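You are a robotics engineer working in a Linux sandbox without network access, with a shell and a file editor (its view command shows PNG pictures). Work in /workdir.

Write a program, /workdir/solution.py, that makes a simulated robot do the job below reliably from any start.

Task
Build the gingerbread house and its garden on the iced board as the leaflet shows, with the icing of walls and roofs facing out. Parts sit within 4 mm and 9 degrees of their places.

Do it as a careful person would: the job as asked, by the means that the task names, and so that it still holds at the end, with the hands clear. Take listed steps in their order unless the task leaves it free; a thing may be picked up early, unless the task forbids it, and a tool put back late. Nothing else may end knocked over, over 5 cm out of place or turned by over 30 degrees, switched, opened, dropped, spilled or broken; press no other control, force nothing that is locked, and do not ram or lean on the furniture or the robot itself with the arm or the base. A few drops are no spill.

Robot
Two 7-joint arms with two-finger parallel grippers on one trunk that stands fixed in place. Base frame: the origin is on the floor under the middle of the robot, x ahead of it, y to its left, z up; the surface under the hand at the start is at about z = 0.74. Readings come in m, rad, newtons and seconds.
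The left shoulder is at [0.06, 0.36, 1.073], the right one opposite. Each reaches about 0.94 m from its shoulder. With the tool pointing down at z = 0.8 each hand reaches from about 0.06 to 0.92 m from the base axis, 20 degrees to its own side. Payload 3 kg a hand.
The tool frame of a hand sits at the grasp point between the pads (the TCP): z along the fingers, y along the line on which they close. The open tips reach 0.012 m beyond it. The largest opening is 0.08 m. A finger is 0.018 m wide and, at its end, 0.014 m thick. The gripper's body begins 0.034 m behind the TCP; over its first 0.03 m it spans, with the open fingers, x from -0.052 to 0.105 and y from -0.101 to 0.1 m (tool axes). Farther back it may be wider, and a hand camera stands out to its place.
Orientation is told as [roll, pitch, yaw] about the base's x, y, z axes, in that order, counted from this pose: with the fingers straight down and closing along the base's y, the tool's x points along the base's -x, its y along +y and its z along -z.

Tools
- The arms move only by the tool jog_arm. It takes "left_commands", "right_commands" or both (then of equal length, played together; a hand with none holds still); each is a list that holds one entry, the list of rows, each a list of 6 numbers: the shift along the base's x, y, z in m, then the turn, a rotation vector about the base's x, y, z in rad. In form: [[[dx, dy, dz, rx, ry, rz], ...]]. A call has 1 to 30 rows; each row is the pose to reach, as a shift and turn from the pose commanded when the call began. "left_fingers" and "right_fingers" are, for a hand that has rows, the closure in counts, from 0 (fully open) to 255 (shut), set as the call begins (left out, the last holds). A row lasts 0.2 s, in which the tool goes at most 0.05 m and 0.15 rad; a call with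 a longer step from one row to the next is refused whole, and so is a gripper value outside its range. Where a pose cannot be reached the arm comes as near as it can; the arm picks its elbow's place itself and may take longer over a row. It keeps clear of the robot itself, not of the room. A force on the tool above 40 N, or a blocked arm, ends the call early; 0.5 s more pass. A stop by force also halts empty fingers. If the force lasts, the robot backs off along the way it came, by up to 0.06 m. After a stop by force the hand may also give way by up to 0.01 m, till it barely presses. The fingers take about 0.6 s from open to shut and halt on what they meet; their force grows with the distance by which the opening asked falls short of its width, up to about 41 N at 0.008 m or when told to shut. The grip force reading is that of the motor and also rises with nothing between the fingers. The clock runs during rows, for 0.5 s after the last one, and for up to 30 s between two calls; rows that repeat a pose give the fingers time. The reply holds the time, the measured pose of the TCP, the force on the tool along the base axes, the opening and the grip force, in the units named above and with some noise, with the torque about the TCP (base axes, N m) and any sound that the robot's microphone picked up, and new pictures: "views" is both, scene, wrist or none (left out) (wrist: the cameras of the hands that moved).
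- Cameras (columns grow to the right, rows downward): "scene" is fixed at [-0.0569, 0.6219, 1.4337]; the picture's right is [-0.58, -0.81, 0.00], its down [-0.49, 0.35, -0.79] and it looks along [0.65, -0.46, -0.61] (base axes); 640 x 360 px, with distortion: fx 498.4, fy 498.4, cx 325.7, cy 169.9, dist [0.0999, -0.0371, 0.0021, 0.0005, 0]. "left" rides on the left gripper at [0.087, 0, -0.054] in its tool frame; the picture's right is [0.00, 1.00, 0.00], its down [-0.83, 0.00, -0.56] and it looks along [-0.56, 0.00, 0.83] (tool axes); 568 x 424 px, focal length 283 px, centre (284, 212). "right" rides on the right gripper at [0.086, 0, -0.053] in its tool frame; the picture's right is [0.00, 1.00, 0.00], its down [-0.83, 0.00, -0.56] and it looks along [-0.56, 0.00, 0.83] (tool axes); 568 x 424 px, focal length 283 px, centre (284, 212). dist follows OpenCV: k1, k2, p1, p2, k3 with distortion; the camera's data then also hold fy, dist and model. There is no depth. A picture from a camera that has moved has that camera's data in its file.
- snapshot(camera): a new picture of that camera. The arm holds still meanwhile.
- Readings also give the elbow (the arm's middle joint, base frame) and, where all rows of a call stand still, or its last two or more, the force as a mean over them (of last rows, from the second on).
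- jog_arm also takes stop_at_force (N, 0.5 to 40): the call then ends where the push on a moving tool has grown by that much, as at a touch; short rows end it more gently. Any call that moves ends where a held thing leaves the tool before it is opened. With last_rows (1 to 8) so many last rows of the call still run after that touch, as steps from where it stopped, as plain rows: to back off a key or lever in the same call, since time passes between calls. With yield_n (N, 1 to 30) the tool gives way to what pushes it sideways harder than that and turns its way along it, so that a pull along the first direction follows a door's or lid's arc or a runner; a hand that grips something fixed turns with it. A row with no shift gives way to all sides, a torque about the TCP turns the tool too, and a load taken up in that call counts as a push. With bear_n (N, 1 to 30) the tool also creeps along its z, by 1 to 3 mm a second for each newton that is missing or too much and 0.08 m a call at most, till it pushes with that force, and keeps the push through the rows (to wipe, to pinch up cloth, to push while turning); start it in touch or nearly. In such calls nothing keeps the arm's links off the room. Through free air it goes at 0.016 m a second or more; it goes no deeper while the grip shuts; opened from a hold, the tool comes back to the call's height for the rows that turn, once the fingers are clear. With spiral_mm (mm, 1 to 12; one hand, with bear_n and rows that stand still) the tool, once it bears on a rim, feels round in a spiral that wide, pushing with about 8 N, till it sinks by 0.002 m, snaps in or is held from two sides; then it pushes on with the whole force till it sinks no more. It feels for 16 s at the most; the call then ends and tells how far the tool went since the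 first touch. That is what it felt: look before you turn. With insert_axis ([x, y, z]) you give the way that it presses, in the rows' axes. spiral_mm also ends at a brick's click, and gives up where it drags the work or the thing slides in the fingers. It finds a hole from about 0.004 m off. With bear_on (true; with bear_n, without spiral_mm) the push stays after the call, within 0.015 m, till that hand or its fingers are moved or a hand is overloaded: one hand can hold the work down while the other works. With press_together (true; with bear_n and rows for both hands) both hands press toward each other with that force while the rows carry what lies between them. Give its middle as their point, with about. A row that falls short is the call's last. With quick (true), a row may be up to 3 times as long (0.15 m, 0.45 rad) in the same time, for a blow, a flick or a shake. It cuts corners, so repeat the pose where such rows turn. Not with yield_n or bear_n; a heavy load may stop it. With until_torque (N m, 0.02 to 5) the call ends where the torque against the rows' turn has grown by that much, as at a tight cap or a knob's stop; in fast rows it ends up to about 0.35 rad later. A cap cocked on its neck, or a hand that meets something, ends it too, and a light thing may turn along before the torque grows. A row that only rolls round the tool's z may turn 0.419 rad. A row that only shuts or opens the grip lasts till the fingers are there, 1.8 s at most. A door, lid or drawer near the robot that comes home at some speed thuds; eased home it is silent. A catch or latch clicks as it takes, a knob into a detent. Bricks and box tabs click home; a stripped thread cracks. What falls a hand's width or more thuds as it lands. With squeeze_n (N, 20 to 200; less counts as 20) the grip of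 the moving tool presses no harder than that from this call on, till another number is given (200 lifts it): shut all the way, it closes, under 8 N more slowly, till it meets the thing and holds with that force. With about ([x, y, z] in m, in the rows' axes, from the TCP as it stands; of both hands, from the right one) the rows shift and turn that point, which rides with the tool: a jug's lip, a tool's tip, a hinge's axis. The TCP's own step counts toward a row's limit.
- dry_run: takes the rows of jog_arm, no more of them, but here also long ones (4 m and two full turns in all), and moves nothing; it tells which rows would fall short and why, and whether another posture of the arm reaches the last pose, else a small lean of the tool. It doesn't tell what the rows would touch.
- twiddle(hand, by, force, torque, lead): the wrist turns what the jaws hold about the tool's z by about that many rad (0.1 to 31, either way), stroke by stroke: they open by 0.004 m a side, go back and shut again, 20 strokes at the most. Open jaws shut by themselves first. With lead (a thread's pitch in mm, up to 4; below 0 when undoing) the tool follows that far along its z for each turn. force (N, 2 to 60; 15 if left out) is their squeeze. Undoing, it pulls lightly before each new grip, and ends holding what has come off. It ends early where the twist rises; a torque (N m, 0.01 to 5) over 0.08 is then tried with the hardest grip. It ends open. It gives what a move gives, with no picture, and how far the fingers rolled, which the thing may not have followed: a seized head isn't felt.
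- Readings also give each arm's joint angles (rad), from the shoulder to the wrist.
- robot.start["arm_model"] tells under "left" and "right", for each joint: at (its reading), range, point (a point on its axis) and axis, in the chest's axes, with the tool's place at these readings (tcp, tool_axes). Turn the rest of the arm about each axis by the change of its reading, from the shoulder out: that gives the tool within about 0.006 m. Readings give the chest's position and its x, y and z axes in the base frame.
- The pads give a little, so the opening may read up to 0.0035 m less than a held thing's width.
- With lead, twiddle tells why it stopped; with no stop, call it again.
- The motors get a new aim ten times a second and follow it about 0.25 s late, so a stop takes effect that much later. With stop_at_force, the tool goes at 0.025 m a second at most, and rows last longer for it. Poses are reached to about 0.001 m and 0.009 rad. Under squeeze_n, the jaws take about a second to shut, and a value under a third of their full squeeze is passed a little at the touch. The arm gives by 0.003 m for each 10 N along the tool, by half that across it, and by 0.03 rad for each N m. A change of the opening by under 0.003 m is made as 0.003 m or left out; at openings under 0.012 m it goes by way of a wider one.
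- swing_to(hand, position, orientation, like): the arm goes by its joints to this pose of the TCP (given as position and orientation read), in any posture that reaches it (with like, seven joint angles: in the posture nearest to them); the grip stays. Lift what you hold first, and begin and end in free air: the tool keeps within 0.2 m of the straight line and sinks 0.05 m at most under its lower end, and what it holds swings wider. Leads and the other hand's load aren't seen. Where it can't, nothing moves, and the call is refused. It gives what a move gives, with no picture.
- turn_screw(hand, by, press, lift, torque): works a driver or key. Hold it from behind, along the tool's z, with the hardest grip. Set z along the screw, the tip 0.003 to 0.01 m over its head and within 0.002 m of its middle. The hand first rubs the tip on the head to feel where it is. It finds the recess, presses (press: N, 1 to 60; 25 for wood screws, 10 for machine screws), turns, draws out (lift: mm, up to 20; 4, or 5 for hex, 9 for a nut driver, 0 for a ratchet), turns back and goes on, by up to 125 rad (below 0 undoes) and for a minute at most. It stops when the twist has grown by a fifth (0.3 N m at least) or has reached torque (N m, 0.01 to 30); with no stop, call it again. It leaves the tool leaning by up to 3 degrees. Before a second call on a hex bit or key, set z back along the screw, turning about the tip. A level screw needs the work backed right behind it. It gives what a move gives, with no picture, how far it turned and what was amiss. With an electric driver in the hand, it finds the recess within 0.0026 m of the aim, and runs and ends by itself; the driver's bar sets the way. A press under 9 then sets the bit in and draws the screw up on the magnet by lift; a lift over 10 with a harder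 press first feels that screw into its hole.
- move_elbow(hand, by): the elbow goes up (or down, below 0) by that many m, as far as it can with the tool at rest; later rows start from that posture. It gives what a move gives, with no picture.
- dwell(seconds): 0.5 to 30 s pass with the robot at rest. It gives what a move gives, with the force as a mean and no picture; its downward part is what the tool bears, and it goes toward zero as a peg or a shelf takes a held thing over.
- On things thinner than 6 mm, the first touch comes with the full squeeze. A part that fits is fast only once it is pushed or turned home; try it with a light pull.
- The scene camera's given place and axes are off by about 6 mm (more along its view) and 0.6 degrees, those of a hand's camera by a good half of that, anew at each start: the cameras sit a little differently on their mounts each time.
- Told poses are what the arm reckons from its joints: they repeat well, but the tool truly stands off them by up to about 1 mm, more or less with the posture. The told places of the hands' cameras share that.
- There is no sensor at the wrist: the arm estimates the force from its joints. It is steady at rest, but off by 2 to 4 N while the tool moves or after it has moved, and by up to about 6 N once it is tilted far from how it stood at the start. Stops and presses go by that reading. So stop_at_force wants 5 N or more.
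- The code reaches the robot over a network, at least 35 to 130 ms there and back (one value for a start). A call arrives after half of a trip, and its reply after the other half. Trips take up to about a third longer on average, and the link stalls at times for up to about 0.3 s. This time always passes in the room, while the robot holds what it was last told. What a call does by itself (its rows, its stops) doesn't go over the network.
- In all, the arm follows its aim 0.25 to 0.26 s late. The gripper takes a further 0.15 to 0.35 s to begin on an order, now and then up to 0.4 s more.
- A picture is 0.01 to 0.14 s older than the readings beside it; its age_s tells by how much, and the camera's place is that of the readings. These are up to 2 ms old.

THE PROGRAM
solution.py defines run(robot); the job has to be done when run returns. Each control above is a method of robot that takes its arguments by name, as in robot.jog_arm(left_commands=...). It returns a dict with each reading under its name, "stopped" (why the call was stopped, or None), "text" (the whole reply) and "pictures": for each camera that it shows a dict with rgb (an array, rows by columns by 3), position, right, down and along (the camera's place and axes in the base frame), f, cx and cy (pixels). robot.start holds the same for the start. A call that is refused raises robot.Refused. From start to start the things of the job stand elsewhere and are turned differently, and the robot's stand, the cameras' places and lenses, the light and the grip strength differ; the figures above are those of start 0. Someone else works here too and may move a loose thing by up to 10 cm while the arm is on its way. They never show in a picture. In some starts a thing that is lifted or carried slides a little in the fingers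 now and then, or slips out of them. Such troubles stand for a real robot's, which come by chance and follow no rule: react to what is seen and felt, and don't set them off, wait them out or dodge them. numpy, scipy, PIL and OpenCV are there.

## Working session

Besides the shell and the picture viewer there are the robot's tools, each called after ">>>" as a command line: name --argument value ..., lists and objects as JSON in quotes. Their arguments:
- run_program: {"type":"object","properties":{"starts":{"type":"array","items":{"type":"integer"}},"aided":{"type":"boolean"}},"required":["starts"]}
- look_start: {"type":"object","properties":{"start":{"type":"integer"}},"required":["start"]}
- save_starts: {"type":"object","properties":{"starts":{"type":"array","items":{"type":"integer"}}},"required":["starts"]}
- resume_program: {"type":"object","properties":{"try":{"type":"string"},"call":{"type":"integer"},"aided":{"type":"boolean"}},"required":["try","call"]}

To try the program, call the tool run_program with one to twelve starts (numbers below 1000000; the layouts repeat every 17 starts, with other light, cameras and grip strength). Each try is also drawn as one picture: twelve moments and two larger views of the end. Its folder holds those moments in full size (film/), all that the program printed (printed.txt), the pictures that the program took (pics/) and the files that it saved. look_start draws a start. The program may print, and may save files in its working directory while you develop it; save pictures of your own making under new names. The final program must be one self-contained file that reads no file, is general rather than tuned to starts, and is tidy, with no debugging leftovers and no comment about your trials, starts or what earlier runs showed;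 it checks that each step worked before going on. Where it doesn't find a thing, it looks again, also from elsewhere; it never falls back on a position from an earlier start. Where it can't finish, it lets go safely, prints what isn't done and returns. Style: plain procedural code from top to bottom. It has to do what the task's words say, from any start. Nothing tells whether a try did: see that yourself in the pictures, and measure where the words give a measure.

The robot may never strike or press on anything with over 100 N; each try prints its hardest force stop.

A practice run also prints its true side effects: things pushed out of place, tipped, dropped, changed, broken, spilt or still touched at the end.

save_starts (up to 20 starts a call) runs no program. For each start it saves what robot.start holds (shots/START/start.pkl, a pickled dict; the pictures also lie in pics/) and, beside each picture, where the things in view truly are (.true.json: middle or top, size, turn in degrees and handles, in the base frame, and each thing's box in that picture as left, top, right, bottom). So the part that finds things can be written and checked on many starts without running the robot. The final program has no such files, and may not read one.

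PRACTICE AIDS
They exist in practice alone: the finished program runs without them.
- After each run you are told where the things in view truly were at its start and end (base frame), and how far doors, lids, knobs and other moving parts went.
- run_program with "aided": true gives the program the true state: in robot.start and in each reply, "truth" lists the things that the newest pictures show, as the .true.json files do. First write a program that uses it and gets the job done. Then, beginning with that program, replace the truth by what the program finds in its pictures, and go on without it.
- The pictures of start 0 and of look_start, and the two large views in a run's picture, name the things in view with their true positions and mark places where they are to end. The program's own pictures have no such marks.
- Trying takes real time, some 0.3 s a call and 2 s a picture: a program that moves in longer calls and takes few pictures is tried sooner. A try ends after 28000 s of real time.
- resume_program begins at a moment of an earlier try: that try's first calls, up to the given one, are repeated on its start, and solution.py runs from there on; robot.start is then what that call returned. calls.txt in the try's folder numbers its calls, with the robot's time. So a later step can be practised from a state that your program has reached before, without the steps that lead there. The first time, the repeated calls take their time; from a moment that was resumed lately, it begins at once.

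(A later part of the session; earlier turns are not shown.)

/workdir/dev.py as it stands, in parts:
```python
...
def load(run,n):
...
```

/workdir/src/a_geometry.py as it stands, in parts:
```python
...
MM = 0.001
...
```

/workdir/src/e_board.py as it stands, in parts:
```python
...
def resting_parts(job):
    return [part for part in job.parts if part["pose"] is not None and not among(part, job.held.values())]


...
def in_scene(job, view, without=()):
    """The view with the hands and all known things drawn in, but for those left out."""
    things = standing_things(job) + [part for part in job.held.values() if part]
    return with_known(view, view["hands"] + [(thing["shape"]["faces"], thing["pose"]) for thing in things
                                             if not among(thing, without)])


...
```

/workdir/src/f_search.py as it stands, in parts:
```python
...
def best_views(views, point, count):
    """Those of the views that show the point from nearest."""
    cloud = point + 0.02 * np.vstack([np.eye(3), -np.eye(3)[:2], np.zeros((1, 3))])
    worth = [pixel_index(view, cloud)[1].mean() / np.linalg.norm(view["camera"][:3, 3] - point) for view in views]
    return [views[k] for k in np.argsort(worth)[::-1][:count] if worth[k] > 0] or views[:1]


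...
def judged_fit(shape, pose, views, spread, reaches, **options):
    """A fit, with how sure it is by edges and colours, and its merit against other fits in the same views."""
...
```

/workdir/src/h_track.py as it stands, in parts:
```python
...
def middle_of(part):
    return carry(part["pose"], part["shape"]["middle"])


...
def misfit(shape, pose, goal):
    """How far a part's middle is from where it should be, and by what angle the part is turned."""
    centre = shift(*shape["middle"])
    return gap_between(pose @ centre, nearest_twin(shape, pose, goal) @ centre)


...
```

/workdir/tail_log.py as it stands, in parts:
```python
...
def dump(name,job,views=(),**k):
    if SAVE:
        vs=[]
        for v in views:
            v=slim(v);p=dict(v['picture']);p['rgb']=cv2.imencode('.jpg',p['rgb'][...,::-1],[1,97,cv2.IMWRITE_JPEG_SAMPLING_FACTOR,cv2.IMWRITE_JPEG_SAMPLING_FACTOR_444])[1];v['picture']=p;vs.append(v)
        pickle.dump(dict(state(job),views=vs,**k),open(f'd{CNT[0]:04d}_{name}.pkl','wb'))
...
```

```bash
cd /workdir && cat src/f_search.py
```

```text
# ---------------------------------------------------------------------------------------------------
# Finding the leaflet and the parts
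# ---------------------------------------------------------------------------------------------------

FLIPS = [turn(x=np.pi), turn(y=np.pi), turn(y=np.pi / 2)]
RESTS = np.array([np.eye(4), turn(x=90 * DEG), turn(x=-90 * DEG), turn(y=90 * DEG), turn(y=-90 * DEG), turn(x=np.pi)])
RACK_FLOOR = 4 * MM
SURE, LIKELY = 0.55, 0.38         # shares of a part's edges that have to be seen


def find_leaflet(job, views):
    """The leaflet's pose, from the step between paper and table along its lower edge and sides."""
    rim = [((x, 0, 0), (0, 0, 1)) for x in np.linspace(-200, 200, 14)]
    rim += [((side * 210, 0, z), (-side, 0, 0)) for side in (1, -1) for z in (15, 35, 55)]
    points, inward = np.array(rim).transpose(1, 0, 2)
    views = [in_scene(job, view, [job.leaflet]) for view in views]
    middle, span = np.array([0.22, 0, 0]), np.array([0.12, 0.16, 40 * DEG])
    for count, step in ((12000, 9), (3000, 4), (2000, 2)):
        tries = middle + span * job.random.uniform(-1, 1, (count, 3))
        poses = np.tile(np.eye(4), (count, 1, 1))
        poses[:, :3, :3] = Rotation.from_euler("z", tries[:, 2:]).as_matrix()
        poses[:, :3, 3] = np.c_[tries[:, :2], np.full(count, -BOARD_HEIGHT)]
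        poses = job.board["pose"] @ poses @ LEAFLET_LEAN
        score = np.zeros(count)
        for view in views:
            (inner, seen), (outer, also) = [pixel_index(view, placed_points(poses, (points + s * step * inward) * MM))
                                            for s in (1, -1)]
            score += np.sum((view["maps"]["white"][inner] - view["maps"]["white"][outer]) * seen * also, 1)
        middle, span = tries[score.argmax()], np.array([0.1, 0.3, 0.25]) * span
    return poses[score.argmax()]


def placed_points(poses, points):
    return points.astype(np.float32) @ np.swapaxes(poses[:, :3, :3], 1, 2).astype(np.float32) \
        + poses[:, None, :3, 3].astype(np.float32)


def gain_map(view, colour):
    """For each pixel: 1 where it has the colour and nothing known accounts for that, -1 where it has not."""
    if colour not in view["gains"]:
        seen = cv2.morphologyEx(view["maps"][colour], cv2.MORPH_CLOSE, np.ones((5, 5), np.uint8))
        view["gains"][colour] = np.where(explained(view, colour), 0.2 * seen, seen) - (1 - seen)
    return view["gains"][colour]


def surface_sample(shape, count):
    area = np.cumsum(shape["surface"][:, 6])
    picks = np.searchsorted(area, (np.arange(count) * 0.618034 % 1) * area[-1])
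    return shape["surface"][picks], shape["surface_colours"][picks]


def colour_score(shape, poses, views, count):
    """For each pose: how much of the shape lies on its own colours, and how much of it is in sight at all."""
    surface, colours = surface_sample(shape, count)
    points = placed_points(poses, surface[:, :3])
    score, seen = np.zeros((2, len(poses)))
    for view in views:
        to_eye = np.einsum("nji,nj->ni", poses[:, :3, :3], view["camera"][:3, 3] - poses[:, :3, 3]) - shape["middle"]
        index, visible = pixel_index(view, points)
        weight = np.maximum(unit(to_eye) @ surface[:, 3:6].T, 0) * visible
        for colour in set(colours):
            own = colours == colour
            score += np.sum(weight[:, own] * gain_map(view, colour)[index[0][:, own], index[1][:, own]], 1)
        seen += weight.sum(1)
    return score / count, seen / count


def best_views(views, point, count):
    """Those of the views that show the point from nearest."""
    cloud = point + 0.02 * np.vstack([np.eye(3), -np.eye(3)[:2], np.zeros((1, 3))])
    worth = [pixel_index(view, cloud)[1].mean() / np.linalg.norm(view["camera"][:3, 3] - point) for view in views]
    return [views[k] for k in np.argsort(worth)[::-1][:count] if worth[k] > 0] or views[:1]


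def floor_height(job, points):
    local = carry(inverse(job.board["pose"]), points)
    return job.table + BOARD_HEIGHT * (np.abs(local[..., :2]) < BOARD["box"][1, :2]).all(-1)


def colour_cloud(job, colour, views, middle, span):
    """Points in a box on the table that have the colour in the views, with nothing known to account for it."""
    points = job.random.uniform(-1, 1, (int(5e5 * span[0] * span[1] * 4) + 30000, 3))
    points = np.c_[middle[:2] + points[:, :2] * span[:2], job.table + 3 * MM + points[:, 2] ** 2 * span[2]]
    score, seen = np.zeros((2, len(points)))
    for view in views:
        index, visible = pixel_index(view, points.astype(np.float32))
        score += gain_map(view, colour)[index] * visible
        seen += visible
    return points[(score > 0.3 * seen) & (score > 1.1)]


def lowest_corner(shape, poses):
    return (poses[:, 2, :3] @ shape["corners"].T).min(1) + poses[:, 2, 3]


def scatter(job, shape, cloud, count):
    """Random poses with their middles in the cloud. Most of them rest on a side, the others lean."""
    random = job.random
    poses = RESTS[random.choice(6, count, p=[0.4, 0.22, 0.22, 0.05, 0.05, 0.06])]
    leaning = random.random(count) < 0.3
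    lean = Rotation.from_rotvec(random.normal(0, 0.5, (count, 3)) * leaning[:, None])
    poses[:, :3, :3] = (Rotation.from_euler("z", random.uniform(0, 2 * np.pi, (count, 1))) * lean).as_matrix() @ poses[:, :3, :3]
    middles = cloud[random.integers(len(cloud), size=count)]
    poses[:, :3, 3] = middles - poses[:, :3, :3] @ shape["middle"]
    above = lowest_corner(shape, poses) - floor_height(job, middles)
    poses[:, 2, 3] -= np.where(random.random(count) < 0.75, above, np.minimum(above, 0))
    return poses


def climb(job, shape, poses, views):
    """Lets each of the poses drift to a better colour score nearby."""
    random, count, brood = job.random, len(poses), 12
    for scale in np.geomspace(1, 0.15, 14):
        steps = random.normal(0, scale, (count, brood, 6)) * np.repeat([7 * MM, 0.2], 3)
        steps[:, ::2, 2:5] = 0
        steps[:, 0] = 0
        tries = np.repeat(poses, brood, 0) @ shift(*shape["middle"])
        tries[:, :3, :3] = Rotation.from_rotvec(steps[..., 3:].reshape(-1, 3)).as_matrix() @ tries[:, :3, :3]
        tries = shifted(tries, steps[..., :3].reshape(-1, 3)) @ shift(*-shape["middle"])
        tries[:, 2, 3] += np.maximum(job.table - lowest_corner(shape, tries), 0)
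        scores = colour_score(shape, tries, views, 90)[0].reshape(count, brood)
        poses = tries[np.arange(count) * brood + scores.argmax(1)]
    return poses, scores.max(1)


def distinct(shape, poses, scores, count, apart):
    """The best of the poses that put the shape's box in different places."""
    marks = placed_points(poses, np.array([shape["middle"], *[shape["middle"] + axis for axis in np.diag(shape["box"][1] - shape["middle"])]]))
    marks[:, 1:] = np.abs(marks[:, 1:] - marks[:, :1])
    order, kept = np.argsort(-scores)[:40 * count], []
    while len(order) and len(kept) < count:
        kept.append(order[0])
        order = order[np.abs(marks[order] - marks[order[0]]).max((1, 2)) > apart]
    return poses[kept]


def judged_fit(shape, pose, views, spread, reaches, **options):
    """A fit, with how sure it is by edges and colours, and its merit against other fits in the same views."""
    pose, share, evidence = fit_pose(shape, pose, views, spread, reaches, **options)
    score, seen = colour_score(shape, pose[None], views, 600)
    colour = step_up(score[0] / (seen[0] + 0.01), -0.4, 0.3)
    return SimpleNamespace(pose=pose, sureness=share * colour, colour=colour, views=views, evidence=evidence,
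                           merit=share * colour * max(score[0], 0.01) * shape["surface"][:, 6].sum())


def tracked_fit(job, shape, pose, views, spread, about, tries):
    """Fits a part that has most likely stayed at the pose. A fit farther off, by about spread, has to be clearly better."""
    stayed = judged_fit(shape, pose, views, np.minimum(spread, np.repeat([0.25 * MM, 0.003], 3)), (2.5, 2, 2),
                        about=about, creases=True)
    fits = []
    while len(fits) < tries and max(fit.sureness for fit in fits + [stayed]) < (0.88, 0.75, 0.75, 0.75, SURE)[min(len(fits), 4)]:
        start = about @ from_twist(job.random.normal(size=6) * spread * min(len(fits) / 6, 1.5)) @ inverse(about) @ pose
        fits.append(judged_fit(shape, start, views, spread, (9, 7, 5, 4, 3, 2, 2, 2), about=about, creases=True))
    moved = max(fits, key=lambda fit: fit.sureness * fit.merit, default=stayed)
    return moved if moved.sureness > stayed.sureness + 0.08 and moved.merit > stayed.merit else stayed


def is_doubtful(fit):
    """Whether the views speak against a fit. Few edges may stand out where a part is seen against its like."""
    return fit.sureness < 0.3 if fit.evidence > 40 else fit.colour < 0.4


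def settled(job, shape, pose):
    """The pose of a resting part, set level and onto the floor under it where it is nearly so."""
    middle = carry(pose, shape["middle"])
    axis = np.abs(pose[2, :3]).argmax()
    level = turn(*np.cross(pose[:3, axis] * np.sign(pose[2, axis]), UP))
    level = shift(*middle) @ level @ shift(*-middle) @ pose
    if np.linalg.norm(carry(level, shape["corners"]) - carry(pose, shape["corners"]), axis=1).max() > 2.5 * MM:
        return pose
    floors = job.table + np.array([0, BOARD_HEIGHT - SLOT_DEPTH, BOARD_HEIGHT] + [RACK_FLOOR] * shape["plate"])
    fall = min(floors - lowest_corner(shape, level[None])[0], key=abs)
    return shifted(level, fall * UP * (abs(fall) < 2 * MM))


def intrusion(job, shape, pose, without):
    """The share of the shape's skin that would lie inside the table or inside other things."""
    skin, middle = carry(pose, shape["skin"][::2]), carry(pose, shape["middle"])
    inside = skin[:, 2] < job.table - 2.5 * MM
    for thing in standing_things(job):
        reach = shape["radius"] + thing["shape"]["radius"]
        if not among(thing, without) and np.linalg.norm(middle_of(thing) - middle) < reach:
            inside |= distance_from(thing["shape"], thing["pose"], skin) < -2 * MM
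    return inside.mean()


def refit(job, shape, pose, views, without=()):
    """Fits a resting part from a rough pose. A fit counts for little where the part has no room, or is barely in sight."""
    fit = judged_fit(shape, pose, views, np.repeat([6 * MM, 0.12], 3), (7, 7, 5, 4, 3, 2, 2, 2))
    trust = (1 - 0.8 * step_up(intrusion(job, shape, fit.pose, without), 0.02, 0.1)) * step_up(fit.evidence, 10, 70)
    fit.sureness, fit.merit = fit.sureness * trust, fit.merit * trust
    return fit


def icing_forward(shape, pose, views):
    """Evidence that a plate's icing lies on its -y face (above 0) or on its other face (below 0)."""
    solid = shape["solids"][0]
    grid = np.stack(np.meshgrid(*[np.arange(solid["low"][k], solid["high"][k], 1.3 * MM) for k in range(3)]), -1)[0]
    grid = grid[outline_distance(solid, grid) < -2.5 * MM]
    evidence = 0
    for view in views:
        to_eye = unit(carry(inverse(pose), view["camera"][:3, 3]) - shape["middle"])
        index, visible = pixel_index(view, carry(pose, grid * (1, -np.sign(to_eye[1]), 1)))
        if visible.sum() > 50 and abs(to_eye[1]) > 0.3:
            blue = view["image"][index][visible, 2] + 8
            iced = np.mean(blue > 1.8 * np.median(blue))
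            evidence -= to_eye[1] * visible.mean() * np.clip(iced / 0.03 - 1, -1, 1)
    return evidence


def search(job, shape, views, middle, span):
    """The best fit of the shape in a box on the table, or None if its colour is not there."""
    cloud = colour_cloud(job, shape["colour"], views, middle, span)
    if len(cloud) < 2:
        return None
    poses = scatter(job, shape, cloud, int(np.clip(12 * len(cloud), 3000, 16000)))
    poses = distinct(shape, poses, colour_score(shape, poses, views, 36)[0], 50, 12 * MM)
    poses = distinct(shape, *climb(job, shape, poses, views), 6, 8 * MM)
    fits = [refit(job, shape, pose, best_views(views, carry(pose, shape["middle"]), 6)) for pose in poses]
    best = max(fits, key=lambda fit: fit.sureness * fit.merit)
    centre = shift(*shape["middle"])
    flipped = climb(job, shape, np.array([best.pose @ centre @ flip @ inverse(centre) for flip in FLIPS]), best.views)[0]
    return max([best] + [refit(job, shape, pose, best.views) for pose in (best.pose, *flipped)], key=lambda fit: fit.merit)


def likeliest_part(job, part, fit):
    """Among the missing parts that look alike, the one that fits best where this one was found, with its fit."""
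    best = part, fit
    for rival in job.parts:
        shape = rival["shape"]
        if (rival["pose"] is None and shape is not part["shape"] and shape["colour"] == part["shape"]["colour"]
                and 0.7 < shape["radius"] / part["shape"]["radius"] < 1.45):
            starts = np.array([fit.pose, fit.pose @ shift(*part["shape"]["middle"] - shape["middle"])])
            for start in (fit.pose, *climb(job, shape, starts, fit.views)[0]):
                other = refit(job, shape, start, fit.views)
                if other.merit > best[1].merit:
                    best = rival, other
    return best


def search_missing(job, views, middle, span, needed):
    """Looks for the parts without a pose, the large ones first. Gives the places of finds that were not sure enough."""
    hints = []
    for part in sorted(job.parts, key=lambda each: -each["shape"]["surface"][:, 6].sum()):
        while part["pose"] is None:
            seen = [in_scene(job, view) for view in views]
            fit = search(job, part["shape"], seen, middle, span)
            if fit is None or fit.sureness < needed:
                hints += [carry(fit.pose, part["shape"]["middle"])] if fit and fit.sureness > 0.1 else []
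                break
            found, fit = likeliest_part(job, part, fit)
            turned = found["shape"]["plate"] and icing_forward(found["shape"], fit.pose, seen) < 0
            found["pose"] = settled(job, found["shape"], fit.pose) @ turn(z=np.pi * turned)
    return hints


def is_racked(job, part):
    return (part["pose"] is not None and part["shape"]["plate"] and part["pose"][2, 2] > 0.95
            and 1.5 * MM < part["pose"][2, 3] - job.table < 8 * MM)


def racks_under(job, parts):
    """The racks: one runs under each row of upright plates that stand a little above the table."""
    racked = [part for part in parts if is_racked(job, part)]
    racks = []
    for part in sorted(racked, key=lambda each: -each["shape"]["box"][1, 0]):
        pose = shift(*part["pose"][:2, 3], job.table) @ turn(z=heading_of(part["pose"]))
        row = [other for other in racked if (np.abs(carry(inverse(pose), other["pose"][:3, 3])[:2]) < (0.17, 0.01)).all()]
        if among(part, row):
            ends = np.concatenate([carry(inverse(pose) @ other["pose"], other["shape"]["corners"])[:, 0] for other in row])
            racks.append(dict(shape=rack_shape(ends.min() / MM - 6, ends.max() / MM + 6), pose=pose))
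            racked = [other for other in racked if not among(other, row)]
    return racks
```

```bash
cd /workdir && export OMP_NUM_THREADS=1 OPENBLAS_NUM_THREADS=1 && sed -n 136,208p src/c_vision.py; cat > t35.py <<'E'
from dev import *
import sys,os
R=[]
for run in sys.argv[1:]:
    for f in sorted(glob.glob(f'runs/{run}/d*_placed.pkl')):
        n=os.path.basename(f)[1:-4];job,vs,d=load(run,n)
        for p in resting_parts(job):
            w=best_views([in_scene(job,v,[p]) for v in vs],middle_of(p),6)
            a=judged_fit(p['shape'],p['pose'],w,np.repeat([.3*MM,.005],3),(2.5,2,2))
            if a.evidence<25: continue
            b=judged_fit(p['shape'],p['pose'],w,np.repeat([1*MM,.015],3),(4,3,2,2))
            R.append((run,n,p['kind'],a.sureness,a.evidence,b.sureness,b.evidence,a.colour,misfit(p['shape'],b.pose,p['pose'])[0]*1e3,min(np.linalg.norm(v['camera'][:3,3]-middle_of(p)) for v in w)))
pickle.dump(R,open(f'rev_{sys.argv[1]}.pkl','wb'))
E
ls runs | grep 014; (python t35.py 018_start104 014_start36 & python t35.py $(ls runs | grep 014 | grep -v start36 | head -3); wait)
```

```text
def match_edges(edges, pose, view, reach):
    """Looks across each edge point for the edge in the picture, up to reach pixels away.

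    Gives the points, how their pixel moves across the edge per metre, the pixels still to go, their
    weights in a fit, and how clearly each edge was seen."""
    rows = edges["rows"]
    points = carry(pose, rows[:, :3])
    if not len(rows):
        return points, points, *np.zeros((3, 0))
    pixels = project(view, points)
    along = project(view, carry(pose, rows[:, :3] + rows[:, 3:6] * rows[:, 12:])) - pixels
    length = np.linalg.norm(along, axis=1)
    along = unit(along)
    across = along[:, ::-1] * [1, -1]
    outward = project(view, carry(pose, rows[:, :3] + 0.2 * MM * (rows[:, 6:9] + rows[:, 9:12]))) - pixels
    across *= np.sign(np.sum(across * outward, 1) + 1e-9)[:, None]
    offsets = np.arange(-reach - 2, reach + 2.01, 0.5)
    line = pixels[:, None] + across[:, None] * offsets[:, None]
    profile = sum(sample(view["image"], line + k * along[:, None]) for k in (-0.8, 0, 0.8)) / 3
    slope = np.linalg.norm(profile[:, 5:-3] - profile[:, 3:-5], axis=2)
    level = np.linalg.norm(profile[:, 4:-4], axis=2) + 40
    own = np.zeros(line.shape[:2], np.float32)
    for colour in set(edges["colours"]):
        own[edges["colours"] == colour] = sample(view["maps"][colour], line[edges["colours"] == colour])
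    inside, outside = own[:, :-8], own[:, 8:]
    likely = np.where(edges["outline"][:, None], (0.05 + inside) * (1.15 - outside), 0.5 * inside * outside)
    peak = (slope[:, 1:-1] >= slope[:, :-2]) & (slope[:, 1:-1] > slope[:, 2:])
    score = (np.minimum(slope / level, 0.2) * likely * np.exp(-(offsets[4:-4] / reach) ** 2))[:, 1:-1] * peak
    best = score.argmax(1) + 1
    index = np.arange(len(rows))
    before, at, after = [slope[index, best + k] for k in (-1, 0, 1)]
    found = offsets[4:-4][best] + 0.25 * np.clip((before - after) / np.minimum(before - 2 * at + after, -1e-6), -1, 1)
    strength = step_up(at / level[index, best], 0.02, 0.08) * np.minimum(likely[index, best] * 1.5, 1)
    strength *= peak[index, best - 1]
    local = carry(inverse(view["camera"]), points)
    gradient = np.c_[across, -np.sum(across * local[:, :2], 1) / local[:, 2]] * view["f"] / local[:, 2:]
    return points, gradient @ view["camera"][:3, :3].T, found, strength * np.minimum(length / 2, 1), strength


def motion_effect(points, gradient, about):
    """How the pixels move across their edges for a small shift and turn given in the frame about."""
    return np.c_[gradient @ about[:3, :3], np.cross(points - about[:3, 3], gradient) @ about[:3, :3]]


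def robust_solve(effect, misses, weights, offset, spread, width):
    """The step that best removes the misses (pixels) while offset + step stays within its spread."""
    step = np.zeros(len(offset))
    for _ in range(4):
        trust = weights / (1 + ((misses - effect @ step) / width) ** 2) ** 2
        normal = effect.T @ (effect * trust[:, None]) + np.diag(spread ** -2.0)
        step = np.linalg.solve(normal, effect.T @ (trust * misses) - offset / spread ** 2)
    return step


def fit_pose(shape, pose, views, spread, reaches, about=None, creases=False):
    """Moves a shape till its edges lie on those in the views.

    The pose stays near its first value by spread: shifts and turns in the frame about, or the shape's middle.
    Gives the pose, the share of its edges that was found, and how many of their points were in sight."""
    about = pose @ shift(*shape["middle"]) if about is None else about
    held, twist = inverse(about) @ pose, np.zeros(6)
    for count, reach in enumerate(reaches):
        if count % 2 == 0:
            edges = [visible_edges(shape, pose, view, creases) for view in views]
        matches = [(*match_edges(seen, pose, view, reach), seen["telling"]) for seen, view in zip(edges, views)]
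        points, gradient, misses, weights, strength, telling = [np.concatenate(column) for column in zip(*matches)]
        effect = motion_effect(points, gradient, shifted(about, about[:3, :3] @ twist[:3]))
        step = robust_solve(effect, misses, weights, twist, spread, max(reach / 3, 0.7))
        twist += step
        pose = about @ from_twist(twist) @ held
    found = (strength > 0.35) & (np.abs(misses - effect @ step) < 1.2)
    return pose, (found & telling).sum() / (telling.sum() + 5), telling.sum()
014_start0
014_start14
014_start22
014_start36
014_start9
```

```bash
cd /workdir && python - <<'E'
import pickle,glob,numpy as np
R=sum([pickle.load(open(f,'rb')) for f in glob.glob('rev_*.pkl')],[])
print(len(R),np.percentile([max(r[3],r[5]) for r in R if r[4]>=40],[1,2,5,10,25,50]).round(2),np.percentile([r[3] for r in R if r[4]>=40],[1,2,5,10,25,50]).round(2))
for r in R:
    if max(r[3],r[5])<.33 and r[4]>=35 or (r[0]=='018_start104' and r[1].startswith('0757') and r[2]=='roof'): print(r[0][4:],r[1][:4],r[2],*[round(float(x),2) for x in r[3:]])
E
```

```text
677 [0.07 0.12 0.32 0.47 0.7  0.83] [0.05 0.11 0.27 0.44 0.64 0.81]
start0 0097 ridge 0.26 72.0 0.23 74.0 0.37 0.28 0.5
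start0 0397 fence 0.26 80.0 0.25 78.0 0.36 0.55 0.5
start0 0423 roof 0.26 198.0 0.28 198.0 0.55 0.73 0.18
start0 0725 roof 0.24 132.0 0.26 132.0 0.4 0.73 0.26
start0 0725 chimney 0.26 108.0 0.26 109.0 0.65 0.66 0.25
start0 0799 roof 0.11 41.0 0.11 40.0 0.32 0.02 0.23
start0 0938 roof 0.07 102.0 0.1 106.0 0.46 0.6 0.4
start14 0097 roof 0.16 235.0 0.24 236.0 0.21 0.09 0.7
start22 0990 roof 0.27 210.0 0.3 210.0 0.5 0.09 0.18
start22 1021 roof 0.29 190.0 0.32 180.0 0.67 1.18 0.1
start104 0127 roof 0.08 313.0 0.08 312.0 0.15 0.48 0.59
start104 0127 ridge 0.09 70.0 0.1 73.0 0.19 0.14 0.5
start104 0501 chimney 0.22 126.0 0.22 122.0 0.38 0.46 0.61
start104 0533 chimney 0.28 99.0 0.31 93.0 0.48 1.23 0.52
start104 0533 short fir tip 0.0 123.0 0.0 123.0 0.0 0.01 0.63
start104 0567 tall fir foot 0.0 220.0 0.0 220.0 0.0 0.56 0.69
start104 0671 roof 0.26 206.0 0.27 207.0 0.54 1.27 0.18
start104 0700 roof 0.25 172.0 0.31 172.0 0.61 0.97 0.1
start104 0757 roof 0.55 81.0 0.55 80.0 0.64 0.36 0.23
start104 0757 roof 0.24 123.0 0.23 122.0 0.49 0.27 0.18
start104 0757 chimney 0.15 80.0 0.14 80.0 0.61 1.13 0.22
start104 0826 short fir tip 0.08 81.0 0.07 83.0 0.95 0.35 0.31
start104 0897 roof 0.05 166.0 0.11 165.0 0.12 0.4 0.59
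start104 0897 short fir tip 0.0 109.0 0.0 110.0 0.0 0.48 0.19
start104 0897 yellow gumdrop 0.2 45.0 0.19 44.0 0.37 0.14 0.7
start104 0925 chimney 0.0 83.0 0.0 83.0 0.0 0.06 0.22
start104 1040 tall fir foot 0.32 227.0 0.33 231.0 0.61 0.69 0.23
start104 1248 door gable 0.19 46.0 0.23 46.0 0.61 0.15 0.53
start104 1248 roof 0.0 293.0 0.0 292.0 0.0 0.21 0.78
start104 1248 short fir tip 0.01 125.0 0.01 125.0 0.07 0.08 0.79
start36 0101 ridge 0.32 72.0 0.27 74.0 0.41 0.31 0.5
start36 0128 fence 0.22 82.0 0.19 82.0 0.43 0.22 0.51
start36 0336 chimney 0.11 62.0 0.12 61.0 0.29 0.33 0.56
start36 0694 roof 0.23 252.0 0.19 232.0 0.49 0.5 0.18
start36 0694 roof 0.23 131.0 0.25 140.0 0.53 1.16 0.29
start36 0725 side wall 0.05 113.0 0.06 114.0 1.0 0.28 0.15
```

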